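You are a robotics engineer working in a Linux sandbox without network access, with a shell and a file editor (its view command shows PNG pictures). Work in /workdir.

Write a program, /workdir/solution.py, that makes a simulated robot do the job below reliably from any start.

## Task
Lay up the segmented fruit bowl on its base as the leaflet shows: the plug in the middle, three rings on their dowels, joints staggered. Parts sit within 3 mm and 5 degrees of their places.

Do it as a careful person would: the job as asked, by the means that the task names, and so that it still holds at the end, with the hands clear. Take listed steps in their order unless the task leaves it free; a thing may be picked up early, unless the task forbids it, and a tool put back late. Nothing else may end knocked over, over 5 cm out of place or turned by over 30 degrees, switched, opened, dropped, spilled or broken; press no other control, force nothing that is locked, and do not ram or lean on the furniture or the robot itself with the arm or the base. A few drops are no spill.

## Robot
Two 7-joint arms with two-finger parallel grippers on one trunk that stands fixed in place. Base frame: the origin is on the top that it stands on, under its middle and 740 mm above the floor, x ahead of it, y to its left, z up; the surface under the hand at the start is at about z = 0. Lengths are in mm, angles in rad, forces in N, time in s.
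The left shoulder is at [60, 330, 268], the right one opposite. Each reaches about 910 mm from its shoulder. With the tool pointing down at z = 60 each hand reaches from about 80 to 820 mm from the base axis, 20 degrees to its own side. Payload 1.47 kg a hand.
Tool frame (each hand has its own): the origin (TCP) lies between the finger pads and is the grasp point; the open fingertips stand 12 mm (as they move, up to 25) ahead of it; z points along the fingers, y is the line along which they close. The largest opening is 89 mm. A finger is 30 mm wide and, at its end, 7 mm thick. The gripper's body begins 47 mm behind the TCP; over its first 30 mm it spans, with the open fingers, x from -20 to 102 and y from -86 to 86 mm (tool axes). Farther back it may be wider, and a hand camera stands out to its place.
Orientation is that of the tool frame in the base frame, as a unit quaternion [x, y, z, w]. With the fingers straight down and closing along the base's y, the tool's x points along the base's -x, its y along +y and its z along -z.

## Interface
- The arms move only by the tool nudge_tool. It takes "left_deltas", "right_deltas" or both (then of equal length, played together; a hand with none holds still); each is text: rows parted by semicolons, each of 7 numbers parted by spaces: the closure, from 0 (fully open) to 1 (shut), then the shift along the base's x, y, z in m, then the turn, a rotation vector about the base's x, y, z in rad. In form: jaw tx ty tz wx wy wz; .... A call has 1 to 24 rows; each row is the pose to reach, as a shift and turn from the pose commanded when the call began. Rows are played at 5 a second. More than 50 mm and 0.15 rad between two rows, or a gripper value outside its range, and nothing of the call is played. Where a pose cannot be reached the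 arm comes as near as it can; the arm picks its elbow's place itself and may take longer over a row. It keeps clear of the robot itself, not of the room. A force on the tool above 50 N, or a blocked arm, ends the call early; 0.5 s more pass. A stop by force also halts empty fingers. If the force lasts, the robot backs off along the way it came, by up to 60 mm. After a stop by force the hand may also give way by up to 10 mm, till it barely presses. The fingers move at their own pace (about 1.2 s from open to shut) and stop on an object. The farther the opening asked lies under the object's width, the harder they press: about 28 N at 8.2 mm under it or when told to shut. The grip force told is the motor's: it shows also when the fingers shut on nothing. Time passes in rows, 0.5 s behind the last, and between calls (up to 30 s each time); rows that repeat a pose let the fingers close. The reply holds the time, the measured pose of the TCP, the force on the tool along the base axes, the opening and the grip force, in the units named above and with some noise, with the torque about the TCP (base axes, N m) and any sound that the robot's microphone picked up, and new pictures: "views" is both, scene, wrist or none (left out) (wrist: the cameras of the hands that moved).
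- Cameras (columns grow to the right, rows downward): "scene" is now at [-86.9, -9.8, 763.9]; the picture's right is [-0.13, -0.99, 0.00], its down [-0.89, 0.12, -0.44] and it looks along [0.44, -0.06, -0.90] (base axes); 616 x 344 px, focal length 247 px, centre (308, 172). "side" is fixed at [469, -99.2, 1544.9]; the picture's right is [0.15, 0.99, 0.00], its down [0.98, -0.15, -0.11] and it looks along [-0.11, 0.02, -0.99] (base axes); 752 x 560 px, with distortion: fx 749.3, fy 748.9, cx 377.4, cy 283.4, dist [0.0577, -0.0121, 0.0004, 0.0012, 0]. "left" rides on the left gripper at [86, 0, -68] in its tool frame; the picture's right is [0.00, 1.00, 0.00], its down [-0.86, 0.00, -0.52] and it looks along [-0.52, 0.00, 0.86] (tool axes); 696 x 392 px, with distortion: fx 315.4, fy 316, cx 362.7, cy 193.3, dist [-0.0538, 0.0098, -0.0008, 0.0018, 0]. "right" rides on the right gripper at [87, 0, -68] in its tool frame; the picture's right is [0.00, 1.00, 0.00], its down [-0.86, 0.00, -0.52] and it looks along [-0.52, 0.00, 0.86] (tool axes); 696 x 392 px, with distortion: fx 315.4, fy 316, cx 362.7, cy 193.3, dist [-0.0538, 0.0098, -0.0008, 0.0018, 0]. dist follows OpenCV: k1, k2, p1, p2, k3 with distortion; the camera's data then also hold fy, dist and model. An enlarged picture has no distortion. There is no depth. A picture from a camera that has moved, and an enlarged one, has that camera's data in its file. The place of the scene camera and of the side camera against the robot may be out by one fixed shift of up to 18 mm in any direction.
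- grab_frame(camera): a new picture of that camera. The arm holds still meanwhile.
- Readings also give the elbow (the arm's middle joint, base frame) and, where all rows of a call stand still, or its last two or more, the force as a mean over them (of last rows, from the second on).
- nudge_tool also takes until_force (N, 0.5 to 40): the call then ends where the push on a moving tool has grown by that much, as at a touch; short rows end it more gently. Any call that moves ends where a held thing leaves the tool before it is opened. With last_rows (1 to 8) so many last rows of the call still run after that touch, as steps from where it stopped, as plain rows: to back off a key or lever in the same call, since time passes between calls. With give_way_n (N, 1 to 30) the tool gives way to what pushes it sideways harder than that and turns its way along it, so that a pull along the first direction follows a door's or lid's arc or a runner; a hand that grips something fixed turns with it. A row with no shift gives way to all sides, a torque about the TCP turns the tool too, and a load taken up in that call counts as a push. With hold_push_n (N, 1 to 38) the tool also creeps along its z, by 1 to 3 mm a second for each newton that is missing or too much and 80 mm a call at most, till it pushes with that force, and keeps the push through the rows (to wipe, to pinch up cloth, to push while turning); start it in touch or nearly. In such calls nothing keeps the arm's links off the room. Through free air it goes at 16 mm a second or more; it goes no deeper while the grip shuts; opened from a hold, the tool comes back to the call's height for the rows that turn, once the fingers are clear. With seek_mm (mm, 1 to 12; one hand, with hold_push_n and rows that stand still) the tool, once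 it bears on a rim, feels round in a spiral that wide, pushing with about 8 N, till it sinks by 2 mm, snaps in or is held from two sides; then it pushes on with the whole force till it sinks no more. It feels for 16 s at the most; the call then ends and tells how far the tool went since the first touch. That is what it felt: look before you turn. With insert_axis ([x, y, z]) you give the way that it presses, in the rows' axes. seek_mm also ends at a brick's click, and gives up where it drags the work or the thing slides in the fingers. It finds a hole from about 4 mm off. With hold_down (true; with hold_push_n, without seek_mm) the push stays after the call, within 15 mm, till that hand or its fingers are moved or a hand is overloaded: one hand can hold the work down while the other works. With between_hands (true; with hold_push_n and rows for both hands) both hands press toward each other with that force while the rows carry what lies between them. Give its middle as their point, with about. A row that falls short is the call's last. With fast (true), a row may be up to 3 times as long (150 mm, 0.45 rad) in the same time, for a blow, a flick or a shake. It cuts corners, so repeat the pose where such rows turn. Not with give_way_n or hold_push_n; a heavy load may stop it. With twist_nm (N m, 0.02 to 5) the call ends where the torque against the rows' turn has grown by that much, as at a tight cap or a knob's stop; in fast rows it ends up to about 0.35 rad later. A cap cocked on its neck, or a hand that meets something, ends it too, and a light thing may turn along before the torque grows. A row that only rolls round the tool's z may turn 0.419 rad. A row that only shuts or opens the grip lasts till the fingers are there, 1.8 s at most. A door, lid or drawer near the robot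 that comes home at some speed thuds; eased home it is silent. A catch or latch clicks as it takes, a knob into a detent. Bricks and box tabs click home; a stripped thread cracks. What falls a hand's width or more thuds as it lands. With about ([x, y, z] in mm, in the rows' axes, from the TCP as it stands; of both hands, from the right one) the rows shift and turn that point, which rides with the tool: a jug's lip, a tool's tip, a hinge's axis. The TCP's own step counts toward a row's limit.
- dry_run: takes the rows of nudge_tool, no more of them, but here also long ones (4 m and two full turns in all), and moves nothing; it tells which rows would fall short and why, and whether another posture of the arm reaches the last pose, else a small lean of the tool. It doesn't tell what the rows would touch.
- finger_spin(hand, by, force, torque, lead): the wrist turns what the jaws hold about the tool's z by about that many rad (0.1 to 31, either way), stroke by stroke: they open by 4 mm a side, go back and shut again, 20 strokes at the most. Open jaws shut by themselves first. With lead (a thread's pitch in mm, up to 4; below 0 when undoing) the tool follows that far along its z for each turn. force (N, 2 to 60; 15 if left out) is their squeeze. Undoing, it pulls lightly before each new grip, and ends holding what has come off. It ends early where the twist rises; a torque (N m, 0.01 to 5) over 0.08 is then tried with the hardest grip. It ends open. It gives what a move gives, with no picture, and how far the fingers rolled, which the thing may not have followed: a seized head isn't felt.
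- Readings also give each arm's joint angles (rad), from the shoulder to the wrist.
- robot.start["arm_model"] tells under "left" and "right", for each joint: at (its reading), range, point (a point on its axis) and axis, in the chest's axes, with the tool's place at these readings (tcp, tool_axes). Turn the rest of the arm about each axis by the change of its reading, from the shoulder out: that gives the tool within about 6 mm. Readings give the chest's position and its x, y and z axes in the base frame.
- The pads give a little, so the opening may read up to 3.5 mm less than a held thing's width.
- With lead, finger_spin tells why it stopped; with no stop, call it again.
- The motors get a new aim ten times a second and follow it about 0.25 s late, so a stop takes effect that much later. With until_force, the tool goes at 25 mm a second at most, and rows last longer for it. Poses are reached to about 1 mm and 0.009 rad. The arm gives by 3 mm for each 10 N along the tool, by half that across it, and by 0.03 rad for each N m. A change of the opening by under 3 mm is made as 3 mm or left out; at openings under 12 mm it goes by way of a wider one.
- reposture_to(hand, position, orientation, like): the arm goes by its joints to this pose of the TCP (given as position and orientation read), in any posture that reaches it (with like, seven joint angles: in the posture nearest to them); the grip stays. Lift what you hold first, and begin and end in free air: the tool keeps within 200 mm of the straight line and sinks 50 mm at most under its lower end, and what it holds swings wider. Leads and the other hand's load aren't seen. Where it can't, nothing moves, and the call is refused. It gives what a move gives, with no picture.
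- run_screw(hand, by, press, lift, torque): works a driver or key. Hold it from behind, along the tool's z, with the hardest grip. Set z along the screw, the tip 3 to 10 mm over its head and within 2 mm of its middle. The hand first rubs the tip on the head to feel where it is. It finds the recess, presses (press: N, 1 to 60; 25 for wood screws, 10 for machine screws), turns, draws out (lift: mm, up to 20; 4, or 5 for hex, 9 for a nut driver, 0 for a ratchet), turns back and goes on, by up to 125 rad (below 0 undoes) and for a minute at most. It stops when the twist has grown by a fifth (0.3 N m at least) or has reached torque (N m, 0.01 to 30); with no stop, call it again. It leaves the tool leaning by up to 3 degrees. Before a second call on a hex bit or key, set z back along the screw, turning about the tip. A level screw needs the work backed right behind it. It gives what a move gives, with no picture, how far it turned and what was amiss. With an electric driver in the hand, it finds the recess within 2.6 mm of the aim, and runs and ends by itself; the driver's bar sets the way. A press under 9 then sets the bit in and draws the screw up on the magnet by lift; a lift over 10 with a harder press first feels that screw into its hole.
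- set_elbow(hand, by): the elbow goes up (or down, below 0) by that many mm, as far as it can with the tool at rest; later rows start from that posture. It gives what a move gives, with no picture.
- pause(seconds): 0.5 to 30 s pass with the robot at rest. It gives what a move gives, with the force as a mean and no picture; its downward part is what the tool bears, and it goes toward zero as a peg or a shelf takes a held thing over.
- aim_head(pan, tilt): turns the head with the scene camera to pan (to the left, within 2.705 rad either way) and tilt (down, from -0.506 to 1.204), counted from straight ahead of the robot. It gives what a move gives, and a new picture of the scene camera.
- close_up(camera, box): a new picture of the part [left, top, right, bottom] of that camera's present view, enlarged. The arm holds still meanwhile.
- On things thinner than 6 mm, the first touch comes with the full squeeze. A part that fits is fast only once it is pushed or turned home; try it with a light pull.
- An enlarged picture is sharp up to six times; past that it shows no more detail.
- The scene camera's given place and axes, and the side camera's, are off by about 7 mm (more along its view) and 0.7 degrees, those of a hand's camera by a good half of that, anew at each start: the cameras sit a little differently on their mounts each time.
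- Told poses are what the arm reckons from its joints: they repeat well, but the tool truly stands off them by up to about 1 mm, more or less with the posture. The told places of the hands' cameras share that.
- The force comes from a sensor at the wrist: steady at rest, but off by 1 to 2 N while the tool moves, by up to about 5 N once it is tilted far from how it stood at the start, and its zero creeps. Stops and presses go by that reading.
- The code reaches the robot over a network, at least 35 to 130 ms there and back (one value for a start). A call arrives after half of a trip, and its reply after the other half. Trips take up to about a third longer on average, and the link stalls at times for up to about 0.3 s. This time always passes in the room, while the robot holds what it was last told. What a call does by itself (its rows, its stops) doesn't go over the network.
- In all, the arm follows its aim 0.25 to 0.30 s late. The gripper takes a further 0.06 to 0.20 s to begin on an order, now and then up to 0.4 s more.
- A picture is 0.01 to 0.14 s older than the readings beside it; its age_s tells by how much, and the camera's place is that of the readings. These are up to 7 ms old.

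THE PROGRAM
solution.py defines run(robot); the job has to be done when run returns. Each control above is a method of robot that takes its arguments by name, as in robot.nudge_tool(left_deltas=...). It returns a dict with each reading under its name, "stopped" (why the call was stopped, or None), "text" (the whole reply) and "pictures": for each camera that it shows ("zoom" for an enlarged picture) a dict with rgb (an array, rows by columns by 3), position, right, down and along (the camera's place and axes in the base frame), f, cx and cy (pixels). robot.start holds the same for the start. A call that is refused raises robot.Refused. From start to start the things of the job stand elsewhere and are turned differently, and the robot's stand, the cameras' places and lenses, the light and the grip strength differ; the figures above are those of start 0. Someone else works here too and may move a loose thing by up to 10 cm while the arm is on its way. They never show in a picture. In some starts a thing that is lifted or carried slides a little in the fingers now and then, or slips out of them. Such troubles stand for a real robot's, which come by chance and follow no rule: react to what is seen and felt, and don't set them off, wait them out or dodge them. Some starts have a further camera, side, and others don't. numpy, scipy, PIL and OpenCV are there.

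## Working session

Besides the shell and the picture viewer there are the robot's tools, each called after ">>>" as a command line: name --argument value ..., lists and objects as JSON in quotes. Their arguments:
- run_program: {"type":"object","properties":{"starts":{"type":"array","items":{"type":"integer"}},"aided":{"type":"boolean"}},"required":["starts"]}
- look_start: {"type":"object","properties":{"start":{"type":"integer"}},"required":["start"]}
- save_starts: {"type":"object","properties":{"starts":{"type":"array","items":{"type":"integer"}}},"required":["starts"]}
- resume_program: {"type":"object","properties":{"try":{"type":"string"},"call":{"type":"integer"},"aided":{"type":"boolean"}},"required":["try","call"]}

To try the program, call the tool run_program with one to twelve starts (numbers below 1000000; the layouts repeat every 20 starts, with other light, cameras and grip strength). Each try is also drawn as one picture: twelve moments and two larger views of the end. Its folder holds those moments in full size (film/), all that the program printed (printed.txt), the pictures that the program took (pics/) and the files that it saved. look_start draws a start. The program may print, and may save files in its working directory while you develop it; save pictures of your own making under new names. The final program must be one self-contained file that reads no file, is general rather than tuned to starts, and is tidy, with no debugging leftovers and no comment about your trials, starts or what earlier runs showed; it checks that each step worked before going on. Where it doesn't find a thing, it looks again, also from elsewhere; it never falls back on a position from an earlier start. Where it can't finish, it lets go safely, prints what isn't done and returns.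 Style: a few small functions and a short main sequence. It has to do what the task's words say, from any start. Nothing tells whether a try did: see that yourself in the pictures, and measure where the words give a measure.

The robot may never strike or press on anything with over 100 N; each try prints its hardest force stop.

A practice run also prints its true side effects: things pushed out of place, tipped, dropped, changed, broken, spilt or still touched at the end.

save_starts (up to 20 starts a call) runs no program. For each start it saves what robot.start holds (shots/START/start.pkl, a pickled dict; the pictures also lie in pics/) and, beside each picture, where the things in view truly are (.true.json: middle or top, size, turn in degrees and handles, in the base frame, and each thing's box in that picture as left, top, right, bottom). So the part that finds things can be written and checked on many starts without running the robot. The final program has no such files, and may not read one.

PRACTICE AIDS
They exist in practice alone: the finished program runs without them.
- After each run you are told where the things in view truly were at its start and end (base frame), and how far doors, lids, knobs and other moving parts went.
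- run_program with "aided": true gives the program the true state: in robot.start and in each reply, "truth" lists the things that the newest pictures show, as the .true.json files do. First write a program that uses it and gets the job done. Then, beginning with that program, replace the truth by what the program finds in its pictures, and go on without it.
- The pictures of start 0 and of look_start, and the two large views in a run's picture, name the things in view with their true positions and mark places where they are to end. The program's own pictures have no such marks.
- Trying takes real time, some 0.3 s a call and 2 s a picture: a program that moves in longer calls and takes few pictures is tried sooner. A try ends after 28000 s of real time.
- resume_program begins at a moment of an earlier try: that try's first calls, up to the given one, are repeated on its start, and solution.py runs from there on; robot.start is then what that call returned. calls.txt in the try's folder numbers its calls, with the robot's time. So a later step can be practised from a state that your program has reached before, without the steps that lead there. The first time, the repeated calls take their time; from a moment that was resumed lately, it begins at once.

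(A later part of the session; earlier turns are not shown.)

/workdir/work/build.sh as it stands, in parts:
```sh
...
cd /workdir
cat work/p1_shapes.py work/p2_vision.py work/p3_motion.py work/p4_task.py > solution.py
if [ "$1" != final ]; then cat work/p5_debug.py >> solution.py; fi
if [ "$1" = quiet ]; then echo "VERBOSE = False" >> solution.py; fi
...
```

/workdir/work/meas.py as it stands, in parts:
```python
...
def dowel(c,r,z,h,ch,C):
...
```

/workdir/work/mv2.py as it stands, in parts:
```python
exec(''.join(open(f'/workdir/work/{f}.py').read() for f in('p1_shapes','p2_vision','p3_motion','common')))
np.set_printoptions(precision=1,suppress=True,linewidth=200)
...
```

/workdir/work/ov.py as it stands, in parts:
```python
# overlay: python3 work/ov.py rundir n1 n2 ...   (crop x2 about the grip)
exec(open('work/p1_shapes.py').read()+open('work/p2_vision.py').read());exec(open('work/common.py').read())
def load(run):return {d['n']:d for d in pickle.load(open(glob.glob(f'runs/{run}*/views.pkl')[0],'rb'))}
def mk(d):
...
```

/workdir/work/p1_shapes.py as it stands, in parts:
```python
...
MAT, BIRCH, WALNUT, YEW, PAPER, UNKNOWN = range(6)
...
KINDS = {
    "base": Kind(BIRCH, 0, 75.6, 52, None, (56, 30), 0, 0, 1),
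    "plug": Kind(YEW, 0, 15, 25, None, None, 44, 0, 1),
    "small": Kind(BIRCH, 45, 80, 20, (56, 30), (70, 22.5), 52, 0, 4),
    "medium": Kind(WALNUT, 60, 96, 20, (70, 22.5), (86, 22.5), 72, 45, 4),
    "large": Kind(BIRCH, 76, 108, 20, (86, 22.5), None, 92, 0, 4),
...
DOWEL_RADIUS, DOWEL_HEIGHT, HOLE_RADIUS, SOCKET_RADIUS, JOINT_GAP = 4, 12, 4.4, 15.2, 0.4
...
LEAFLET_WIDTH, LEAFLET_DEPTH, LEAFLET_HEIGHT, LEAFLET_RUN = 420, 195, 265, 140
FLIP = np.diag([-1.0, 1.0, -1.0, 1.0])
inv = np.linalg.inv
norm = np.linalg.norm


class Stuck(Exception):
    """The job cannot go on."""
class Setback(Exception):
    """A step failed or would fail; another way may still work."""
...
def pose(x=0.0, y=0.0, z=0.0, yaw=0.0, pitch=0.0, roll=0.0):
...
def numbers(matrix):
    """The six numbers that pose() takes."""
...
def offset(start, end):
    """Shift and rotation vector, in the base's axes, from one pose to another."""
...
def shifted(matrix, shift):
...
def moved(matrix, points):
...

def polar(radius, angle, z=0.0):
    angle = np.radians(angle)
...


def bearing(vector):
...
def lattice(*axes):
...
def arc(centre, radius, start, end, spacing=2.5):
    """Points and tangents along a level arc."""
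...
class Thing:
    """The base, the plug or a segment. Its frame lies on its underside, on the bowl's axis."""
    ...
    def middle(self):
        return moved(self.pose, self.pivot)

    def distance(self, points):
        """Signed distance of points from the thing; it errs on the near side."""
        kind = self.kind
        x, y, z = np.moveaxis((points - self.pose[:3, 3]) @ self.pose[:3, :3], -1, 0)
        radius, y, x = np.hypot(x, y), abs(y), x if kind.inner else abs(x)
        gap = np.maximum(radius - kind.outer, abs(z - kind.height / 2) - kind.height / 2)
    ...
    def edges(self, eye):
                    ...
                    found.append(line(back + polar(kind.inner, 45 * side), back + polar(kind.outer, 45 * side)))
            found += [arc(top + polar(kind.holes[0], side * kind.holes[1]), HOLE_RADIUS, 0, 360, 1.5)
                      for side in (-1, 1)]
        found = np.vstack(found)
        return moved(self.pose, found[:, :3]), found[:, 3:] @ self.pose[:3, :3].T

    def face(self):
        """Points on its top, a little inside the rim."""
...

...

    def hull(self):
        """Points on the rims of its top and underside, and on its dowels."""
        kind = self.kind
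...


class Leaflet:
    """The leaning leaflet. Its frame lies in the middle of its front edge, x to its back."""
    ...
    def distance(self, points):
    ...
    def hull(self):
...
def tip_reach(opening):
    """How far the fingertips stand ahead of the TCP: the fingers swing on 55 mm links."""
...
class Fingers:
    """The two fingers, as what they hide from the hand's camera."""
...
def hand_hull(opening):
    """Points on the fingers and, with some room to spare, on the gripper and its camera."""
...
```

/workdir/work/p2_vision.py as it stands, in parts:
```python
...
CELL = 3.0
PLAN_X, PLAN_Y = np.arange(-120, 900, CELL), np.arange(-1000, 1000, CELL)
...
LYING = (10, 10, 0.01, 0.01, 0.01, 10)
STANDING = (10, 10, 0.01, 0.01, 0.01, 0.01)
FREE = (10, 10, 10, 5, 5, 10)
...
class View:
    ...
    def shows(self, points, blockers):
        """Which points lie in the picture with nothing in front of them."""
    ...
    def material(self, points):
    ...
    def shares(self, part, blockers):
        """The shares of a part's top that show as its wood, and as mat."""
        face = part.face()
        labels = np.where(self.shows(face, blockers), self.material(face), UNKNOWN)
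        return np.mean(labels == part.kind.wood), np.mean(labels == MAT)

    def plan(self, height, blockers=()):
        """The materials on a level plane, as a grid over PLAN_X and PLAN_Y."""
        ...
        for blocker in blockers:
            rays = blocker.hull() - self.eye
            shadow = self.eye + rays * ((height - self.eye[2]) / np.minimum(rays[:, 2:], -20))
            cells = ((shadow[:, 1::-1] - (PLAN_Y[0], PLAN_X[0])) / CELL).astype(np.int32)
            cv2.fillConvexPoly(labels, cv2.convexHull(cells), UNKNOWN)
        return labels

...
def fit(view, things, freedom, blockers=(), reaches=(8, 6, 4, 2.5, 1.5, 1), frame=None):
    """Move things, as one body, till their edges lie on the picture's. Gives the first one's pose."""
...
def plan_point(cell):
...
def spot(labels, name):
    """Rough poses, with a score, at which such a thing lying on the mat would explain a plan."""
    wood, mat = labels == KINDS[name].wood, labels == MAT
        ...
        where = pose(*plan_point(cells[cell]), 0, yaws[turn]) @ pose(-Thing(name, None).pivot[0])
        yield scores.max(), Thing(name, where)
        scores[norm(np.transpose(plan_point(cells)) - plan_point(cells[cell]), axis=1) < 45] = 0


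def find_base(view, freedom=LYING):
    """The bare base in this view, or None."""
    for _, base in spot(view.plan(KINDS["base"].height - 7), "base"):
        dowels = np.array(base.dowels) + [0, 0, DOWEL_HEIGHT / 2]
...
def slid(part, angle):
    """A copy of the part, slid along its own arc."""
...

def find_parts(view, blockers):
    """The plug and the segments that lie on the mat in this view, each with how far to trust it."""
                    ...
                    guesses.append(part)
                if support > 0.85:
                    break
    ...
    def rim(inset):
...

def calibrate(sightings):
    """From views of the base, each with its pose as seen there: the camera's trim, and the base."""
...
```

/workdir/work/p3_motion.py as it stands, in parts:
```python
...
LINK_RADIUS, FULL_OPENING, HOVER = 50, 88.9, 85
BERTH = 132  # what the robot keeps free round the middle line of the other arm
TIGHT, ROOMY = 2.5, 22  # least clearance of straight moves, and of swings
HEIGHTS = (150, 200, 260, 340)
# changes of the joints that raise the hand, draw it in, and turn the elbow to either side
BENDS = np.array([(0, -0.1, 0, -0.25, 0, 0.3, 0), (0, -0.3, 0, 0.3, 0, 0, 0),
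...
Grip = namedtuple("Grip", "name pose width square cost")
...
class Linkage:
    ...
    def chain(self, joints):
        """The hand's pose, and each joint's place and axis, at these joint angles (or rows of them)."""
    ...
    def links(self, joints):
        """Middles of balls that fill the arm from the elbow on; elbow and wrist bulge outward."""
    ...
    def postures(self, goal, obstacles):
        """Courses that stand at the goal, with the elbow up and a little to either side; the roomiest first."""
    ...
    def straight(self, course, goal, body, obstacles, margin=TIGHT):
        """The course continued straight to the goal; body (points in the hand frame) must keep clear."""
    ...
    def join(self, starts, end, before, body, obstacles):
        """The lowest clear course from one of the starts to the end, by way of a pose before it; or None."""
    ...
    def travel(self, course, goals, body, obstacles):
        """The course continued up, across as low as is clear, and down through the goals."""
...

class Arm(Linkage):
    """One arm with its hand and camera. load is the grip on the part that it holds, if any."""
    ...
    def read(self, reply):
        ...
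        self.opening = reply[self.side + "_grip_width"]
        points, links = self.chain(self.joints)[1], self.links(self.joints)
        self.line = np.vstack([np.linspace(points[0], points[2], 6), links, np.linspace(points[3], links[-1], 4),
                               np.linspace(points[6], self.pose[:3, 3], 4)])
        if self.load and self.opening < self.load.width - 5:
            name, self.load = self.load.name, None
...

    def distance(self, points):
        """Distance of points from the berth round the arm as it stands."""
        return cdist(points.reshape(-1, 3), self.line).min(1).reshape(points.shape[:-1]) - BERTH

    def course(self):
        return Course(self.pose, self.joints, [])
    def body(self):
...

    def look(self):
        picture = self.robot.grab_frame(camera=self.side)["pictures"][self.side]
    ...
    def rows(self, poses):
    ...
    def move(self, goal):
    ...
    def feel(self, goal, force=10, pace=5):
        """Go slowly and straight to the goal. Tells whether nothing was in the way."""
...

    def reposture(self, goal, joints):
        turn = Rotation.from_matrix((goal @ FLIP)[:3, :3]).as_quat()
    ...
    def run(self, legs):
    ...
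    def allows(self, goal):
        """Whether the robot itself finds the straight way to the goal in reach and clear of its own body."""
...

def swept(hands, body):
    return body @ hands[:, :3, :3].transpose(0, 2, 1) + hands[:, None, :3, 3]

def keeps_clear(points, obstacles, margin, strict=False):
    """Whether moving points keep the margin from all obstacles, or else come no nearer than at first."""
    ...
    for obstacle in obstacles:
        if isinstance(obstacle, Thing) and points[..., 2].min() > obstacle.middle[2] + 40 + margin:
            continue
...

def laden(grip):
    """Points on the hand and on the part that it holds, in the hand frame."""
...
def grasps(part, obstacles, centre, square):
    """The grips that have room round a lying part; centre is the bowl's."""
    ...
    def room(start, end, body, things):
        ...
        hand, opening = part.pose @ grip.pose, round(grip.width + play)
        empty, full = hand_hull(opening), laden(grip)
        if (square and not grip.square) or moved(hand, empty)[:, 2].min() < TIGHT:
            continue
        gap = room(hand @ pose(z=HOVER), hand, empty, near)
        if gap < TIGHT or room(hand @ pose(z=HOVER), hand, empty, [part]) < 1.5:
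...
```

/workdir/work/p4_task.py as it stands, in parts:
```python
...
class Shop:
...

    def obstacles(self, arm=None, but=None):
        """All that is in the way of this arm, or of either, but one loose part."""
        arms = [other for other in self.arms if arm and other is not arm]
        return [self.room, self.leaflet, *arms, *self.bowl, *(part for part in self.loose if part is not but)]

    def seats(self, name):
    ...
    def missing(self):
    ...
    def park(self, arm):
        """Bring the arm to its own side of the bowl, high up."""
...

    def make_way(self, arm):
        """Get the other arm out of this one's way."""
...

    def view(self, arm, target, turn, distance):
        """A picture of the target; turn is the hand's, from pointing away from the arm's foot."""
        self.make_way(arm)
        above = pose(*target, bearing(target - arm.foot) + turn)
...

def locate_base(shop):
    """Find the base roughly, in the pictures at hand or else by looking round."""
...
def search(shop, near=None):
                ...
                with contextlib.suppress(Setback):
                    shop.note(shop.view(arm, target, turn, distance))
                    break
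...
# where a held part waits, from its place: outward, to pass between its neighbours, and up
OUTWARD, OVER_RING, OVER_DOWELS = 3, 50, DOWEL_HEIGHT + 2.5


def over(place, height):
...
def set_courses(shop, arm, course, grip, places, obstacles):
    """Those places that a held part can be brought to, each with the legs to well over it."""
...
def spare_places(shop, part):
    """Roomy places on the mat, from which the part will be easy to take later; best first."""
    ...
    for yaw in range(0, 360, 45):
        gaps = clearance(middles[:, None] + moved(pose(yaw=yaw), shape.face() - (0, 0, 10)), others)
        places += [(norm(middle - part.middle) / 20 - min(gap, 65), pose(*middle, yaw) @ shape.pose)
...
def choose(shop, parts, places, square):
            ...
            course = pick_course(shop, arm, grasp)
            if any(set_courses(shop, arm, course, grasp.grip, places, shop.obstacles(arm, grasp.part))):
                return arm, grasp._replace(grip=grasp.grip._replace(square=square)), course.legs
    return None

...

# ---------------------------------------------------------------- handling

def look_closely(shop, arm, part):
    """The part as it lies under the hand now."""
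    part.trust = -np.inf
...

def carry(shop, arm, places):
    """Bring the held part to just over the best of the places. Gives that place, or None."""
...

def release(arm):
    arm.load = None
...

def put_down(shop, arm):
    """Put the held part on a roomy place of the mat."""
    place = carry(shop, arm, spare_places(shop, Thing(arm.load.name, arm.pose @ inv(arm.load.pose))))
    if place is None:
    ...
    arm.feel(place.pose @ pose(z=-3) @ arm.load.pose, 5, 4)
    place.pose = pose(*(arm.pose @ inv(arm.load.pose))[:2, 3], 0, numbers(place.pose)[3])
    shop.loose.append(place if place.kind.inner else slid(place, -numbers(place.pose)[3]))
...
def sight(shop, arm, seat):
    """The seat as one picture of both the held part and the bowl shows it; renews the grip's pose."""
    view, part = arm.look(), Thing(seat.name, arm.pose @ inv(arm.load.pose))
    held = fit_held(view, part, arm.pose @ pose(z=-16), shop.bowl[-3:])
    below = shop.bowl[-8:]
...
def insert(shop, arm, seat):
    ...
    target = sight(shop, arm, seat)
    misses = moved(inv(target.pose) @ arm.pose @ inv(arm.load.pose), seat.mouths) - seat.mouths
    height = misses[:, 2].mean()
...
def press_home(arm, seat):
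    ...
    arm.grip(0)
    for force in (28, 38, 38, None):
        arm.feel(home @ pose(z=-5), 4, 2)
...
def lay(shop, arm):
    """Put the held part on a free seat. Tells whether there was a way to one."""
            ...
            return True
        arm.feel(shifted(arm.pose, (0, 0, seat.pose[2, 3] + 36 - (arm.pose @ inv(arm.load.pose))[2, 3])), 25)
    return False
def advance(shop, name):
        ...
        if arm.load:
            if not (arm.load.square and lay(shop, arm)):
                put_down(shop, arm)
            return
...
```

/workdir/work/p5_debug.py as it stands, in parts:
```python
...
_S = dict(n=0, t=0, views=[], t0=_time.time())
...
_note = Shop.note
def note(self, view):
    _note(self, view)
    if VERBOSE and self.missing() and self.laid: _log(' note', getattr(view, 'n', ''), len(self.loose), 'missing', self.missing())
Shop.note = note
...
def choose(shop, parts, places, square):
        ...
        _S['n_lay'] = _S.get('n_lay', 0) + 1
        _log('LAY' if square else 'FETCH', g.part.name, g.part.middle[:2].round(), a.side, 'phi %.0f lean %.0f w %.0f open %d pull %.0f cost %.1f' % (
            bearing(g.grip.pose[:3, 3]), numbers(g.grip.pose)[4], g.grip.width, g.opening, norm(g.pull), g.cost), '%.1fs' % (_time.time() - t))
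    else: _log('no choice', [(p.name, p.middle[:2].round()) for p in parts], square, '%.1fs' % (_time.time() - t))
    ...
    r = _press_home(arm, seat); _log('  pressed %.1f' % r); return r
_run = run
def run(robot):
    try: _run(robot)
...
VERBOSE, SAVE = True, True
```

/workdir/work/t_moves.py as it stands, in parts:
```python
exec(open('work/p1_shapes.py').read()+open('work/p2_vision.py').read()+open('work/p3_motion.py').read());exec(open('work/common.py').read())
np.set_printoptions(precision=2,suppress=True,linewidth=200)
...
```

```bash
cd /workdir; cat > work/t_dry.py <<'E'
exec(''.join(open(f'/workdir/work/{f}.py').read() for f in('p1_shapes','p2_vision','p3_motion','common')))
import re
np.set_printoptions(precision=0,suppress=True,linewidth=200)
out=pickle.load(open('runs/019_start5/dry.pkl','rb'));foot=np.array([60,-330,0]);rows=[]
for g,t in out:
    r=norm((g[:3,3]-foot)[:2]);line=np.array([(g@pose(z=z))[:3,3] for z in (0,50,100,150,200)])
    rows.append((round(r),round(g[2,3]),round((numbers(g)[3]-bearing(g[:3,3]-foot)+180)%360-180),round(numbers(g)[4]),norm((line-foot)[:,:2],axis=1).round().astype(int).tolist(),re.sub(r'right hand would fall short|\(1 is at the shoulder\)|another posture of the arm|and [\d.]+ rad','',t)[:110] if 'short' in t else 'ok'))
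for r in sorted(rows):
    if r[0]<200 or r[-1]!='ok':print(*r)
print(len(rows))
E
python3 work/t_dry.py; ls runs/019_start5/pics | tail -2
```

```text
111 100 45 45 [111, 138, 168, 200, 233] ok
112 100 -90 55 [112, 119, 138, 166, 198] ok
126 100 -45 45 [126, 153, 183, 215, 247] : row 3 (row 3: the arm would meet the robot's body; short by 70.0 mm ;  reaches the last pose)
128 28 90 45 [128, 133, 146, 166, 191] : row 1, 2, 3 (row 1: the arm would meet the robot's body; short by 72.0 mm ;  reaches the last pose)
129 28 90 45 [129, 133, 147, 167, 191] : row 3 (row 3: the arm would meet the robot's body; short by 5.0 mm ; no clear posture reaches the last pose 
133 100 -45 45 [133, 160, 190, 221, 254] ok
134 28 -90 45 [134, 138, 151, 171, 195] ok
136 28 45 30 [136, 155, 175, 197, 219] ok
141 100 0 30 [141, 166, 191, 216, 241] ok
143 28 -45 30 [143, 161, 181, 203, 225] : row 3 (row 3: the arm would meet the robot's body; short by 40.0 mm ;  reaches the last pose)
146 100 90 55 [146, 151, 167, 191, 219] : row 2, 3 (row 2: the arm would meet the robot's body; short by 119.0 mm ;  reaches the last pose)
154 100 45 30 [154, 173, 193, 214, 236] ok
156 28 45 30 [156, 174, 194, 216, 237] ok
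168 100 -90 45 [168, 171, 182, 198, 219] ok
169 100 -90 30 [169, 171, 177, 185, 197] ok
170 100 -45 45 [170, 197, 226, 256, 288] ok
171 28 45 30 [171, 190, 210, 230, 252] : row 1, 2, 3 (row 1: the arm would meet the robot's body; short by 35.0 mm ;  reaches the last pose)
172 28 -45 30 [172, 191, 211, 232, 253] : row 3 (row 3: the arm would meet the robot's body; short by 4.0 mm ;  reaches the last pose)
176 100 45 15 [176, 185, 195, 205, 216] ok
177 100 90 45 [177, 181, 191, 207, 227] ok
179 28 90 30 [179, 181, 186, 194, 205] ok
179 100 90 55 [179, 184, 197, 217, 243] ok
183 28 90 30 [183, 185, 190, 198, 209] ok
184 28 45 30 [184, 202, 222, 242, 264] ok
185 28 45 30 [185, 203, 223, 244, 265] ok
186 100 0 15 [186, 199, 212, 225, 237] ok
186 100 90 30 [186, 188, 193, 201, 212] ok
188 100 90 45 [188, 191, 201, 216, 235] : row 2, 3 (row 2: the arm would meet the robot's body; short by 134.0 mm ;  reaches the last pose)
191 100 90 30 [191, 192, 197, 205, 215] ok
197 28 -90 30 [197, 198, 203, 210, 221] ok
198 100 90 55 [198, 202, 214, 233, 257] ok
209 100 90 55 [209, 213, 224, 242, 265] : row 2, 3 (row 2: the arm would meet the robot's body; short by 170.0 mm ;  reaches the last pose)
210 100 90 45 [210, 213, 222, 236, 253] : row 2, 3 (row 2: the arm would meet the robot's body; short by 111.0 mm ;  reaches the last pose)
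221 28 -45 15 [221, 231, 240, 250, 260] : row 3 (row 3: the arm would meet the robot's body; short by 25.0 mm ;  reaches the last pose)
224 28 -45 55 [224, 254, 288, 323, 359] : row 1, 2, 3 (row 1: the arm would meet the robot's body; short by 78.0 mm ; no clear posture reaches the las
57
397_scene.json
397_scene.png
```

```bash
cd /workdir; cp -r work work_bak1 2>/dev/null; python3 - <<'E'
s=open('work/p1_shapes.py').read()
s=s.replace('''        return moved(self.pose, self.pivot)
''','''        return moved(self.pose, self.pivot)

    @property
    def flat(self):
        """Whether it lies upright on the mat."""
        return self.pose[2, 2] > 0.9999 and abs(self.pose[2, 3]) < 0.5
''')
s=s.replace('''            found += [arc(top + polar(kind.holes[0], side * kind.holes[1]), HOLE_RADIUS, 0, 360, 1.5)
                      for side in (-1, 1)]
''','''                found += [arc(face + mouth, HOLE_RADIUS, 0, 360, 1.5) for mouth in self.mouths]
''')
old=s[s.index('    def face(self):'):s.index('    def hull(self):\n        """Points on the rims')]
s=s.replace(old,'''    def layer(self, depth=0):
        """Points so far under its top, a little inside the rim."""
        kind = self.kind
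        angles = np.linspace(-41, 41, 12) if kind.inner else np.arange(0, 360, 45)
        radii = np.linspace(kind.inner + 5, kind.outer - 5, 3)
        return moved(self.pose, polar(radii[:, None], angles, kind.height - depth).reshape(-1, 3))

    def overlaps(self, other):
        return min(self.distance(other.layer(10)).min(), other.distance(self.layer(10)).min()) < 0

''')
open('work/p1_shapes.py','w').write(s)

s=open('work/p2_vision.py').read()
s=s.replace('''        face = part.face()
''','''        face = part.layer()
''')
s=s.replace('''    def plan(self, height, blockers=()):''','''    def cast(self, points, height):
        """Where the rays through these points meet a level plane."""
        rays = points - self.eye
        return (self.eye + rays * ((height - self.eye[2]) / np.minimum(rays[..., 2:], -20)))[..., :2]

    def plan(self, height, blockers=()):''')
s=s.replace('''            rays = blocker.hull() - self.eye
            shadow = self.eye + rays * ((height - self.eye[2]) / np.minimum(rays[:, 2:], -20))
            cells = ((shadow[:, 1::-1] - (PLAN_Y[0], PLAN_X[0])) / CELL).astype(np.int32)
''','''            cells = ((self.cast(blocker.hull(), height)[:, ::-1] - (PLAN_Y[0], PLAN_X[0])) / CELL).astype(np.int32)
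''')
old=s[s.index('def find_parts'):s.index('def calibrate')]
new='''def refit(view, part, blockers, reaches):
    """Correct a loose part's pose by the view. Gives the share of its edges that are seen there."""
    if not part.flat:
        part.pose = fit(view, [part], FREE, blockers, reaches).pose
        lowest, ray = part.hull()[:, 2].min(), part.middle - view.eye
        if lowest < 5:
            part.pose = shifted(part.pose, -lowest * ray / ray[2])
    freedom = STANDING if part.flat and not part.kind.inner else LYING
    part.pose, support, _ = fit(view, [part], freedom, blockers, reaches, pose(*part.middle))
    return support


def borne_out(view, guesses, blockers, enough=0.85):
    """Those guesses that fit the view, up to the first that fits well; each with how far to trust it."""
    for part in guesses:
        if view.shares(part, blockers)[1] > 0.3:
            continue
        refit(view, part, blockers, (8, 6, 4))
        support = refit(view, part, blockers, (3, 2, 1.5, 1))
        wood, mat = view.shares(part, blockers)
        part.trust = support + wood - 3 * mat - norm(part.middle - view.eye) / 500 - (0 if part.flat else 0.15)
        if support > (0.6 if part.flat else 0.72) and wood > 0.45 and mat < 0.06:
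            yield part
            if support > enough:
                return


def distinct(guesses):
    """Of guesses that overlap, the most trusted."""
    parts = []
    for part in sorted(guesses, key=lambda part: -part.trust):
        if not any(part.overlaps(other) for other in parts):
            parts.append(part)
    return parts


def find_parts(view, blockers, known):
    """The parts that lie flat on the mat in this view, or still lie as they were known to."""
    labels = view.plan(10, blockers)
    groups = [[Thing(part.name, part.pose)] for part in known]
    groups += [[slid(rough, angle) for angle in ((0, -5, 5) if rough.kind.inner else (0,))]
               for name in ORDER for rough in spot(labels, name)]
    return distinct(part for group in groups for part in borne_out(view, group, blockers))


@functools.cache
def tumbles(name):
    """Poses over the origin in which a fallen part may rest: leaning, on its side or on its dowels."""
    kind, poses = KINDS[name], []
    pitches = (3, -25, 25, 90, -90) + ((-160,) if kind.dowels else ()) if kind.inner else (3, 90)
    for yaw, slope, pitch in itertools.product(range(0, 360, 15), (0, -15, 15), pitches):
        part = Thing(name, pose(yaw=yaw, roll=slope) @ pose(pitch=pitch))
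        poses.append(shifted(part.pose, -np.r_[part.middle[:2], part.hull()[:, 2].min()]))
    return np.array(poses)


def find_tumbled(view, name, blockers):
    """Parts of this kind that lie any other way, from patches of their wood that nothing else explains."""
    wood = ndimage.binary_opening(view.plan(15, blockers) == KINDS[name].wood, iterations=2)
    patches, count = ndimage.label(wood)
    solid = np.vstack([Thing(name, np.eye(4)).layer(depth) for depth in (2, 10, 18)])
    bodies, found = swept(tumbles(name), solid), []
    for index in range(1, count + 1):
        patch = np.transpose(plan_point(np.flatnonzero(patches == index)))
        if not (1500 if KINDS[name].inner else 450) < len(patch) * CELL ** 2 < 12000:
            continue
        middle, patch = np.r_[patch.mean(0), 0], patch[::len(patch) // 120 + 1]
        shadows = view.cast(bodies + middle, 15)
        shifts = middle[:2] - shadows.mean(1)
        misses = [sum(cdist(shadow + shift, patch).min(axis).mean() for axis in (0, 1))
                  for shadow, shift in zip(shadows, shifts)]
        guesses = [Thing(name, shifted(tumbles(name)[best], middle + np.r_[shifts[best], 0]))
                   for best in np.argsort(misses)[:12]]
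        found += borne_out(view, guesses, blockers, 0.92)
    return distinct(found)


def find_leaflet(view, base):
    """The leaflet behind the base, by the paper inside its rim and the mat outside; or None."""
    slope = np.array([LEAFLET_RUN, 0, LEAFLET_HEIGHT]) / np.hypot(LEAFLET_RUN, LEAFLET_HEIGHT)
    front = lattice((0,), np.linspace(-195, 195, 20), (0,))

    def sides(inset):
        return [rise * slope + (0, side * (LEAFLET_WIDTH / 2 - inset), 0)
                for rise in range(10, 110, 10) for side in (-1, 1)]

    rims = np.vstack([front + 5 * slope, sides(5)]), np.vstack([front - (5, 0, 0), sides(-5)])
    places = base.pose[:3, 3] + lattice(range(120, 250, 5), range(-240, 240, 5), (0,))
    best, found = 0.9, None
    for yaw in np.arange(-12, 12.1, 1.5):
        inside, outside = (view.material(places[:, None] + moved(pose(yaw=yaw), rim)) for rim in rims)
        scores = ((inside == PAPER) * 1.0 - (inside == MAT) + (outside == MAT) - (outside == PAPER)).mean(1)
        if scores.max() > best:
            best, found = scores.max(), Leaflet(pose(*places[scores.argmax()], yaw), LEAFLET_WIDTH + 8)
    return found


'''
s=s.replace(old,new)
s=s.replace('"""Rough poses, with a score, at which such a thing lying on the mat would explain a plan."""','"""Rough poses at which such a thing, lying flat on the mat, would explain a plan."""')
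s=s.replace("yield scores.max(), Thing(name, where)","yield Thing(name, where)").replace("for _, base in spot(","for base in spot(")
open('work/p2_vision.py','w').write(s)

s=open('work/p3_motion.py').read()
old=s[s.index('def swept'):s.index('def keeps_clear')]
s=s.replace(old,'')
open('work/p3_motion.py','w').write(s)
s=open('work/p1_shapes.py').read()
s=s.replace('def polar(','''def swept(poses, points):
    """The points at each of the poses."""
    return points @ poses[:, :3, :3].transpose(0, 2, 1) + poses[:, None, :3, 3]


def polar(''')
open('work/p1_shapes.py','w').write(s)
E
cat > work/t_odd.py <<'E'
exec(open('work/ov.py').read().split("if __name__")[0])
np.set_printoptions(precision=0,suppress=True,linewidth=200)
D=load(sys.argv[1]);known=[]
for n in range(int(sys.argv[2]),int(sys.argv[3])):
    if D[n]['held']:continue
    v,bowl,_=mk(D[n]);B=bowl+[Leaflet(D[n]['leaflet'],428)];t=time.time()
    parts=find_parts(v,B,[]);t1=time.time()
    odd=distinct([p for name in sys.argv[4:] for p in find_tumbled(v,name,B+parts)])
    def seen(x):
        return v.shows(np.array([x+(0,0,28)],float),B)[0]
    vis=''.join(c for c,x in (('U',np.array([448,-104,0])),('S',np.array([141,-221,0]))) if seen(x))
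    print(n,len(parts),vis,'%.1f %.1f'%(t1-t,time.time()-t1),' | '.join('%s %s up%s x%s t%.2f'%(p.name[0],p.middle,np.degrees(np.arccos(p.pose[2,2])).round(),np.degrees(np.arcsin(p.pose[2,0])).round(),p.trust) for p in odd))
E
python3 work/t_odd.py 017_start5 22 32 small; python3 work/t_odd.py 017_start5 59 80 small
```

```text
22 4 US 1.7 2.2 s [ 440. -102.   19.] up43.0 x-43.0 t0.91
23 5 US 1.4 2.1 s [ 440. -103.   19.] up43.0 x-43.0 t0.83
24 4 US 1.3 0.7 s [ 439. -102.   19.] up45.0 x-45.0 t0.58
25 2 S 0.5 0.0 
26 6  1.8 0.7 
27 6 S 1.7 0.7 
28 6 U 1.5 0.7 
29 5 US 1.1 0.9 s [ 440. -102.   19.] up43.0 x-43.0 t1.09
30 5 US 1.0 0.0 
31 3 S 0.8 0.0 
59 3 S 1.4 1.1 
60 1 S 0.6 0.7 s [ 136. -223.   18.] up89.0 x-89.0 t0.90
61 3 US 1.4 0.8 s [ 439. -102.   19.] up45.0 x-45.0 t0.58
62 4 US 1.4 2.3 s [ 440. -103.   19.] up43.0 x-43.0 t0.83
63 4  1.7 0.0 
64 4 S 1.8 0.6 
65 5 U 1.2 0.0 
66 1 US 0.6 1.0 s [ 135. -223.   18.] up89.0 x-88.0 t1.09 | s [ 440. -102.   19.] up43.0 x-43.0 t0.96
67 2 S 0.6 0.7 s [ 136. -223.   18.] up90.0 x-89.0 t0.99
68 1 S 0.6 0.8 s [ 135. -223.   18.] up89.0 x-88.0 t1.09
69 4 US 1.0 0.8 s [ 136. -223.   18.] up89.0 x-88.0 t0.75
70 3  0.9 0.8 
71 3  0.9 0.0 
72 1  0.5 0.0 
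73 1 US 0.6 0.9 s [ 135. -223.   18.] up90.0 x-88.0 t1.09 | s [ 439. -102.   19.] up43.0 x-43.0 t0.96
74 0 S 0.3 1.0 s [ 135. -223.   18.] up90.0 x-88.0 t1.11
75 1 S 0.6 0.2 s [ 135. -223.   18.] up90.0 x-88.0 t1.09
76 2 US 0.7 1.3 
77 2  0.5 0.0 
78 4  0.7 0.0 
79 1  1.1 0.7 
```

```bash
cd /workdir; python3 - <<'E'
s=open('work/p2_vision.py').read()
s=s.replace('''        part.pose = fit(view, [part], FREE, blockers, reaches).pose
''','''        twins = [part, Thing(part.name, part.pose @ OVERTURN)] if part.dowels else [part]
        part.pose = max((fit(view, [twin], FREE, blockers, reaches) for twin in twins),
                        key=lambda seen: seen.count * (seen.support - 0.5)).pose
''')
s=s.replace('''    kind, poses = KINDS[name], []
    pitches = (3, -25, 25, 90, -90) + ((-160,) if kind.dowels else ()) if kind.inner else (3, 90)
''','''    poses, pitches = [], (3, 90) if name == "plug" else (3, -20, 20, 43, 90, -90)
''').replace("in which a fallen part may rest: leaning, on its side or on its dowels.","in which a fallen part may rest, either face up: leaning or on its side.")
s=s.replace("for best in np.argsort(misses)[:12]]","for best in np.argsort(misses)[:8]]").replace("blockers, 0.92)","blockers)").replace("blockers, enough=0.85)","blockers)").replace("support > enough","support > 0.85")
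open('work/p2_vision.py','w').write(s)
s=open('work/p1_shapes.py').read()
s=s.replace('''FLIP = np.diag([-1.0, 1.0, -1.0, 1.0])
''','''FLIP = np.diag([-1.0, 1.0, -1.0, 1.0])
# turns a segment over in its place
OVERTURN = np.array([(1.0, 0, 0, 0), (0, -1, 0, 0), (0, 0, -1, KINDS["small"].height), (0, 0, 0, 1)])
''')
open('work/p1_shapes.py','w').write(s)
E
python3 work/t_odd.py 017_start5 22 32 small; python3 work/t_odd.py 017_start5 59 80 small medium large plug | grep 't[01]'
```

```text
22 4 US 1.3 1.1 s [ 440. -102.   19.] up137.0 x-43.0 t1.04
23 5 US 1.2 1.3 s [ 440. -102.   19.] up137.0 x-43.0 t1.01
24 4 US 1.0 0.6 s [ 439. -103.   19.] up139.0 x-40.0 t0.66
25 2 S 0.4 0.0 
26 6  1.5 0.6 
27 6 S 1.3 0.6 
28 6 U 1.2 0.7 
29 5 US 0.9 0.1 s [ 440. -102.   19.] up137.0 x-43.0 t1.23
30 5 US 0.8 0.0 
31 3 S 0.7 0.0 
60 1 S 0.5 0.5 s [ 136. -223.   18.] up91.0 x-89.0 t0.87
61 3 US 1.2 1.4 s [ 439. -102.   19.] up135.0 x-45.0 t0.77
62 4 US 1.1 2.6 s [ 440. -102.   19.] up137.0 x-43.0 t1.01
66 1 US 0.5 2.1 s [ 440. -102.   19.] up137.0 x-43.0 t1.13 | s [ 135. -223.   18.] up91.0 x-88.0 t1.05
67 2 S 0.5 0.9 s [ 136. -223.   18.] up90.0 x-89.0 t0.99
68 1 S 0.5 1.5 s [ 135. -223.   18.] up91.0 x-88.0 t1.05
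69 4 US 0.8 1.1 s [ 136. -223.   18.] up91.0 x-88.0 t0.73
73 1 US 0.5 1.8 s [ 439. -102.   19.] up137.0 x-43.0 t1.09 | s [ 135. -223.   18.] up90.0 x-88.0 t1.05
74 0 S 0.3 0.9 s [ 135. -223.   18.] up90.0 x-88.0 t1.11
75 1 S 0.6 1.3 s [ 135. -223.   18.] up90.0 x-88.0 t1.04
76 2 US 0.7 1.5 s [ 440. -102.   19.] up137.0 x-43.0 t1.25
79 1  0.9 1.4 l [372. 288.  12.] up2.0 x2.0 t0.77
```

```bash
cd /workdir; python3 - <<'E'
s=open('work/p3_motion.py').read()
s=s.replace('''HEIGHTS = (150, 200, 260, 340)
''','''HEIGHTS, LEANS = (150, 200, 260, 340), (0, 15, 30, 45, 55)
''')
s=s.replace('''class Arm(Linkage):''','''class Berth:
    """The room that the robot keeps free round an arm that stands at these joint angles."""

    def __init__(self, arm, joints):
        (hand, points, _), links = arm.chain(joints), arm.links(joints)
        self.line = np.vstack([np.linspace(points[0], points[2], 6), links, np.linspace(points[3], links[-1], 4),
                               np.linspace(points[6], hand[:3, 3], 4)])

    def distance(self, points):
        return cdist(points.reshape(-1, 3), self.line).min(1).reshape(points.shape[:-1]) - BERTH


class Arm(Linkage):''')
old=s[s.index("        points, links = self.chain(self.joints)[1]"):s.index("        if self.load and self.opening")]
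s=s.replace(old,'')
old=s[s.index('    def distance(self, points):\n        """Distance of points from the berth'):s.index("    def course(self):")]
s=s.replace(old,'')
s=s.replace('''    def look(self):''','''    def held(self):
        return Thing(self.load.name, self.pose @ inv(self.load.pose))

    def look(self):''')
s=s.replace('''    def reposture(self, goal, joints):''','''    def clasp(self, part, grip):
        """Shut the fingers on the part. Tells whether they hold it; if not, they open again."""
        opening = self.opening
        self.grip(0)
        if -4.5 < self.opening - grip.width < 2:
            self.load = grip._replace(pose=inv(part.pose) @ self.pose)
        else:
            self.grip(opening)
        return bool(self.load)

    def release(self, retreat=55):
        self.load = None
        self.grip(self.opening + 13)
        self.move(self.pose @ pose(z=retreat))

    def reposture(self, goal, joints):''')
s=s.replace("obstacle.middle[2] + 40 + margin","obstacle.middle[2] + 60 + margin")
old=s[s.index('@functools.cache\ndef grips'):s.index('def laden')]
s=s.replace(old,'''@functools.cache
def grips(name):
    """Ways to hold a part, square or leaning: across its wall from either face, by its faces, or by a dowel."""
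    kind, found = KINDS[name], []

    def add(tips, lean, width, cost, square=False):
        hand = tips @ pose(z=15 * np.sin(np.radians(lean)), pitch=lean) @ pose(z=tip_reach(width))
        found.append(Grip(name, hand, width, square, cost + lean / 10))

    if name == "plug":
        for turn, lean in itertools.product(range(0, 360, 20), LEANS):
            add(pose(z=3.5 if lean else 11.5, yaw=turn), lean, 2 * kind.outer, 0, lean == 0)
        return found
    width = kind.outer - np.sqrt(kind.inner ** 2 - 15 ** 2)
    for along, turn, lean in itertools.product((0, -12, 12, -24, 24, -34, 34), (-90, 90), LEANS):
        ray, cost = pose(yaw=along), abs(along) / 12
        wall = ray @ pose(kind.outer - width / 2, 0, 3.5, turn)
        add(wall, lean, width, cost, abs(along) <= 12 and lean <= 15)
        for short in (0, 5):
            add(OVERTURN @ wall @ pose(z=short), lean, width, cost + short / 2)
            for radius, pitch in ((kind.outer - 19 + short, 90), (kind.inner + 19 - short, -90)):
                add(ray @ pose(radius, 0, kind.height / 2, 0, pitch) @ pose(yaw=turn), lean, kind.height, cost + short / 2)
    for foot, yaw, lean in itertools.product(Thing(name, None).dowels, range(0, 360, 45), (0, 30, 45)):
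        add(pose(*foot + polar(-11 if lean else 0, yaw, 2.5), yaw), lean, 2 * DOWEL_RADIUS, 7)
    return found


def from_top(grip):
    """Whether a part that is held so can be put down upright."""
    return grip.pose[2, 2] > 0.5


def partners(grip):
    """The grips from the top by which the other hand can take over a part that is held so; best first."""
    def hull(one, play):
        return moved(one.pose, hand_hull(round(one.width + play)))

    slack = np.where(hand_hull(0)[:, 2] > 40, 10, 3)
    for other in sorted(filter(from_top, grips(grip.name)), key=lambda other: other.cost):
        if other.width > 2 * DOWEL_RADIUS and -0.6 < other.pose[:3, 2] @ grip.pose[:3, 2] < 0.15 and all(
                (cdist(hull(grip, play), hull(other, 13 - play)) > slack[:, None] + slack).all() for play in (0, 13)):
            yield other


''')
s=s.replace('''        empty, full = hand_hull(opening), laden(grip)
        if (square and not grip.square) or moved(hand, empty)[:, 2].min() < TIGHT:
            continue
''','''        if (square and not grip.square) or hand[2, 2] < 0.5:
            continue
        empty, full = hand_hull(opening), laden(grip)
        if moved(hand, empty)[:, 2].min() < TIGHT:
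            continue
''')
open('work/p3_motion.py','w').write(s)

s=open('work/p4_task.py').read()
s=s.replace('''    def obstacles(self, arm=None, but=None):
        """All that is in the way of this arm, or of either, but one loose part."""
        arms = [other for other in self.arms if arm and other is not arm]
        return [self.room, self.leaflet, *arms, *self.bowl, *(part for part in self.loose if part is not but)]
''','''    def other(self, arm):
        return self.arms[arm is self.arms[0]]

    def obstacles(self, arm=None, but=None):
        """All that is in the way of this arm, or of either, but one loose part."""
        berths = [Berth(self.other(arm), self.other(arm).joints)] if arm else []
        return [self.room, self.leaflet, *berths, *self.bowl, *(part for part in self.loose if part is not but)]
''')
old=s[s.index('    def make_way'):s.index('    def view(')]
s=s.replace(old,'').replace("self.make_way(arm)","self.park(self.other(arm))")
old=s[s.index('    def note(self, view):'):s.index('def locate_base')]
s=s.replace(old,'''    def note(self, view, thorough=False):
        """Bring the loose parts up to date with a view; if thorough, look for missing ones in any pose."""
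        blockers = [*self.bowl, self.leaflet]
        found = find_parts(view, blockers, self.loose)
        self.loose = [part for part in self.loose if view.shares(part, blockers)[1] < 0.15]
        self.adopt(found)
        for name in self.missing() if thorough else ():
            self.adopt(find_tumbled(view, name, blockers + self.loose))

    def adopt(self, parts):
        for part in parts:
            rivals = [old for old in self.loose if old.overlaps(part)]
            if all(part.trust > old.trust - 0.3 for old in rivals):
                self.loose = [old for old in self.loose if old not in rivals] + [part]


''')
s=s.replace("shop.note(shop.view(arm, target, turn, distance))","shop.note(shop.view(arm, target, turn, distance), thorough=True)")
s=s.replace("shape.face() - (0, 0, 10)","shape.layer(10)")
s=s.replace('''            if any(set_courses(shop, arm, course, grasp.grip, places, shop.obstacles(arm, grasp.part))):
''','''            if any(set_courses(shop, arm, course, grasp.grip, places, shop.obstacles(arm, grasp.part))
                   if from_top(grasp.grip) else partners(grasp.grip)):
''')
s=s.replace('''

# ---------------------------------------------------------------- handling
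''','''

def meetings(shop, giver):
    """Poses in the air, clear of the bowl where possible, for handing over the held part; with the other grip."""
    spots = lattice((330, 420), range(-240, 241, 80), (170, 250))
    spots = sorted(spots, key=lambda spot: spot[2] + abs(spot[1]) / 4 - min(norm((spot - shop.base.middle)[:2]), 230))
    middle = pose(*-giver.held().pivot)
    for grip in itertools.islice(partners(giver.load), 4):
        apart, up = (giver.load.pose[:3, 2] + sign * grip.pose[:3, 2] for sign in (-1, 1))
        level = np.eye(4)
        level[:3, :3] = [axis / norm(axis) for axis in (apart, np.cross(up, apart), up)]
        for spot, turn in itertools.product(spots, (0, 30, -30)):
            yield pose(*spot, giver.sign * (90 + turn)) @ level @ middle, grip


def meeting_courses(shop, giver, taker):
    """The taker's grip, and the legs of both arms, for the first meeting that has room."""
    fixed = shop.obstacles()
    for where, grip in meetings(shop, giver):
        given, taken, hull = where @ giver.load.pose, where @ grip.pose, hand_hull(round(grip.width + 13))
        with contextlib.suppress(Setback):
            if taker.postures(taken, fixed):
                offer = giver.travel(giver.course(), [given], giver.body(), shop.obstacles(giver))
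                giver.straight(offer, given @ pose(z=STANDOFF), hull, fixed)
                obstacles = [*fixed[:2], Berth(giver, offer.joints), *fixed[2:]]
                wait = taker.travel(taker.course(), [taken @ pose(z=STANDOFF)], hull, obstacles)
                taker.straight(wait, taken, hull, fixed)
                return grip, offer.legs, wait.legs
    raise Stuck(f"there is no room to turn a {giver.load.name} part over")


# ---------------------------------------------------------------- handling
''')
s=s.replace('''OUTWARD, OVER_RING, OVER_DOWELS = 3, 50, DOWEL_HEIGHT + 2.5
''','''OUTWARD, OVER_RING, OVER_DOWELS = 3, 50, DOWEL_HEIGHT + 2.5
STANDOFF = 200  # how far a hand waits from a part that the other one holds out
''')
old=s[s.index('def look_closely'):s.index('def carry')]
s=s.replace(old,'''def agree(part, other, shift):
    """Whether two sightings are of one part that lies much the same way."""
    turn = norm(offset(part.pose, other.pose)[3:])
    return part.name == other.name and norm(part.middle - other.middle) < shift and turn < 2 * shift


def look_closely(shop, arm, part):
    """The part as it lies under the hand now."""
    part.trust = -np.inf
    shop.note(arm.look())
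    shop.loose = [other for other in shop.loose if other is not part]
    for other in shop.loose:
        if agree(part, other, 10):
            return other
    raise Setback(f"a {part.name} part is not where it was")


def between_fingers(shop, arm, part):
    """Whether the part still lies where the open fingers have come down; corrects its pose."""
    seen = Thing(part.name, part.pose)
    if refit(arm.look(), seen, shop.bowl[:1], (2.5, 1.5, 1)) < 0.5 or not agree(part, seen, 3.5):
        return False
    part.pose = seen.pose
    return True


def take(shop, arm, grasp, legs):
    """Go over the part, look at it again, and pick it up."""
    shop.tried.append(grasp.part.pose @ grasp.grip.pose)
    arm.grip(grasp.opening)
    arm.run(legs)
    part = look_closely(shop, arm, grasp.part)
    hand = part.pose @ grasp.grip.pose
    arm.straight(arm.course(), hand, arm.body(), shop.obstacles(arm, part), 1.5)
    if not arm.allows(hand):
        arm.barred.append(arm.pose)
        raise Setback("the robot is in its own way")
    arm.move(hand @ pose(z=HOVER - 25))
    if not (arm.feel(hand) and between_fingers(shop, arm, part) and arm.clasp(part, grasp.grip)):
        arm.move(hand @ pose(z=HOVER))
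        look_closely(shop, arm, part)
        raise Setback(f"a {part.name} part was not gripped")
    shop.loose.remove(part)
    if grasp.pull.any():
        arm.feel(shifted(arm.pose, grasp.pull + (0, 0, 0.5)))
    arm.feel(shifted(arm.pose, (0, 0, 45)), 15)


def hand_over(shop, giver):
    """Let the other hand take a part that had tumbled, from its top side."""
    taker = shop.other(giver)
    grip, offer, wait = meeting_courses(shop, giver, taker)
    giver.run(offer)
    taker.grip(grip.width + 13)
    taker.run(wait)
    taker.move(giver.held().pose @ grip.pose @ pose(z=HOVER))
    seen = fit_held(taker.look(), giver.held(), giver.pose @ pose(z=-16), [Fingers(giver.pose, giver.opening)])
    if seen.support > 0.5:
        giver.load = giver.load._replace(pose=inv(seen.pose) @ giver.pose)
    hand = giver.held().pose @ grip.pose
    taker.move(hand @ pose(z=HOVER - 25))
    if not (taker.feel(hand) and taker.clasp(giver.held(), grip._replace(square=False))):
        taker.move(hand @ pose(z=STANDOFF))
        giver.barred.append(giver.pose @ pose(z=STANDOFF))
        shop.park(taker)
        raise Setback(f"a {grip.name} part was not handed over")
    giver.release(STANDOFF)
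    shop.park(giver)


''')
old=s[s.index('def release(arm)'):s.index('def put_down')]
s=s.replace(old,'').replace("release(arm)","arm.release()")
s=s.replace("spare_places(shop, Thing(arm.load.name, arm.pose @ inv(arm.load.pose)))","spare_places(shop, arm.held())")
s=s.replace("(arm.pose @ inv(arm.load.pose))[:2, 3]","arm.held().pose[:2, 3]").replace("(arm.pose @ inv(arm.load.pose))[2, 3]","arm.held().pose[2, 3]")
s=s.replace('''    view, part = arm.look(), Thing(seat.name, arm.pose @ inv(arm.load.pose))
    held = fit_held(view, part, arm''','''    view = arm.look()
    held = fit_held(view, arm.held(), arm''')
s=s.replace("inv(target.pose) @ arm.pose @ inv(arm.load.pose)","inv(target.pose) @ arm.held().pose")
s=s.replace("for force in (28, 38, 38, None):","for force in (20, 29, 38, 38, None):")
s=s.replace('''            if not (arm.load.square and lay(shop, arm)):
                put_down''','''            if not from_top(arm.load):
                hand_over(shop, arm)
            elif not (arm.load.square and lay(shop, arm)):
                put_down''')
open('work/p4_task.py','w').write(s)

s=open('work/p5_debug.py').read()
s=s.replace('''def note(self, view):
    _note(self, view)
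    if VERBOSE and self.missing() and self.laid: _log(' note', getattr(view, 'n', ''), len(self.loose), 'missing', self.missing())''','''def note(self, view, thorough=False):
    was = self.missing(); _note(self, view, thorough)
    odd = [(p.name, p.middle.round(), round(np.degrees(np.arccos(min(1, p.pose[2, 2]))))) for p in self.loose if not p.flat]
    if self.laid and (was != self.missing() or len(odd) != _S.get('odd', 0)): _log(' note', getattr(view, 'n', ''), len(self.loose), 'missing', self.missing(), odd)
    _S['odd'] = len(odd)''')
s=s.replace("_run = run\n",'''_meeting = meeting_courses
def meeting_courses(shop, giver, taker):
    t = _time.time(); r = _meeting(shop, giver, taker)
    _log('MEET', giver.side, numbers(r[1][-1][0]), 'grip', numbers(r[0].pose), '%.1fs' % (_time.time() - t)); return r
_run = run
''')
s=s.replace("'phi %.0f lean %.0f w","'phi %.0f lean %.0f w").replace("numbers(g.grip.pose)[4], g.grip.width","np.degrees(np.arccos(min(1, g.grip.pose[2, 2]))), g.grip.width")
open('work/p5_debug.py','w').write(s)
E
cat > work/t_part.py <<'E'
exec(''.join(open(f'/workdir/work/{f}.py').read() for f in('p1_shapes','p2_vision','p3_motion','p4_task','common')))
np.set_printoptions(precision=0,suppress=True,linewidth=200)
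for name in ORDER:
  for pitch in ((90,) if name=='plug' else (90,-90)+((-160,137) if name!='large' else ())):
    p=Thing(name,pose(pitch=pitch));p.pose=shifted(p.pose,np.r_[400,0,0]-np.r_[p.middle[:2],p.hull()[:,2].min()]);t=time.time()
    G=sorted(grasps(p,[p.__class__('base',pose(400,230))],np.array([400,230,0]),False),key=lambda g:g.cost)
    ok=[(g,next(partners(g.grip),None)) for g in G if not from_top(g.grip)];ok=[x for x in ok if x[1]]
    print(name,pitch,'grasps',len(G),'top',sum(from_top(g.grip) for g in G),'with partner',len(ok),'%.1fs'%(time.time()-t),[(round(g.cost,1),round(g.grip.width),round(np.degrees(np.arccos((p.pose@g.grip.pose)[2,2]))),round(o.cost,1)) for g,o in ok[:12:3]])
E
python3 work/t_part.py
```

```text
plug 90 grasps 2 top 2 with partner 0 0.0s []
small 90 grasps 212 top 0 with partner 78 21.7s [(3.0, 20, 30, 8.3), (4.0, 20, 30, 8.3), (5.0, 20, 6, 5.5), (5.5, 20, 55, 8.3)]
small -90 grasps 71 top 4 with partner 67 2.8s [(0.0, 20, 0, 2.8), (1.0, 20, 0, 2.8), (2.5, 20, 0, 2.8), (2.5, 20, 15, 2.0)]
small -160 grasps 148 top 0 with partner 132 4.0s [(1.0, 38, 20, 8.3), (1.0, 38, 20, 8.3), (2.0, 38, 20, 8.3), (2.5, 38, 20, 8.3)]
small 137 grasps 214 top 0 with partner 130 14.9s [(4.0, 20, 54, 8.3), (4.3, 38, 36, 8.3), (5.0, 38, 39, 6.5), (5.3, 38, 36, 8.3)]
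medium 90 grasps 228 top 0 with partner 108 19.1s [(3.0, 20, 30, 4.3), (3.5, 20, 9, 5.8), (4.0, 20, 18, 3.5), (4.3, 20, 19, 5.0)]
medium -90 grasps 84 top 12 with partner 72 2.7s [(0.0, 20, 0, 2.8), (1.0, 20, 0, 2.8), (2.5, 20, 0, 2.0), (2.5, 20, 15, 2.0)]
medium -160 grasps 174 top 0 with partner 174 3.1s [(0.0, 38, 20, 7.5), (1.0, 38, 20, 7.5), (1.0, 38, 20, 6.5), (1.5, 38, 25, 7.3)]
medium 137 grasps 246 top 0 with partner 164 14.5s [(3.5, 38, 39, 6.5), (3.5, 20, 48, 5.8), (4.0, 20, 50, 3.5), (4.3, 20, 50, 5.0)]
large 90 grasps 224 top 0 with partner 144 16.7s [(1.5, 20, 15, 5.0), (2.5, 20, 15, 5.0), (2.5, 20, 27, 7.3), (3.0, 20, 30, 2.0)]
large -90 grasps 222 top 0 with partner 222 5.4s [(0.0, 20, 0, 2.8), (1.0, 20, 0, 2.8), (1.0, 20, 12, 2.0), (1.5, 20, 15, 2.0)]
```

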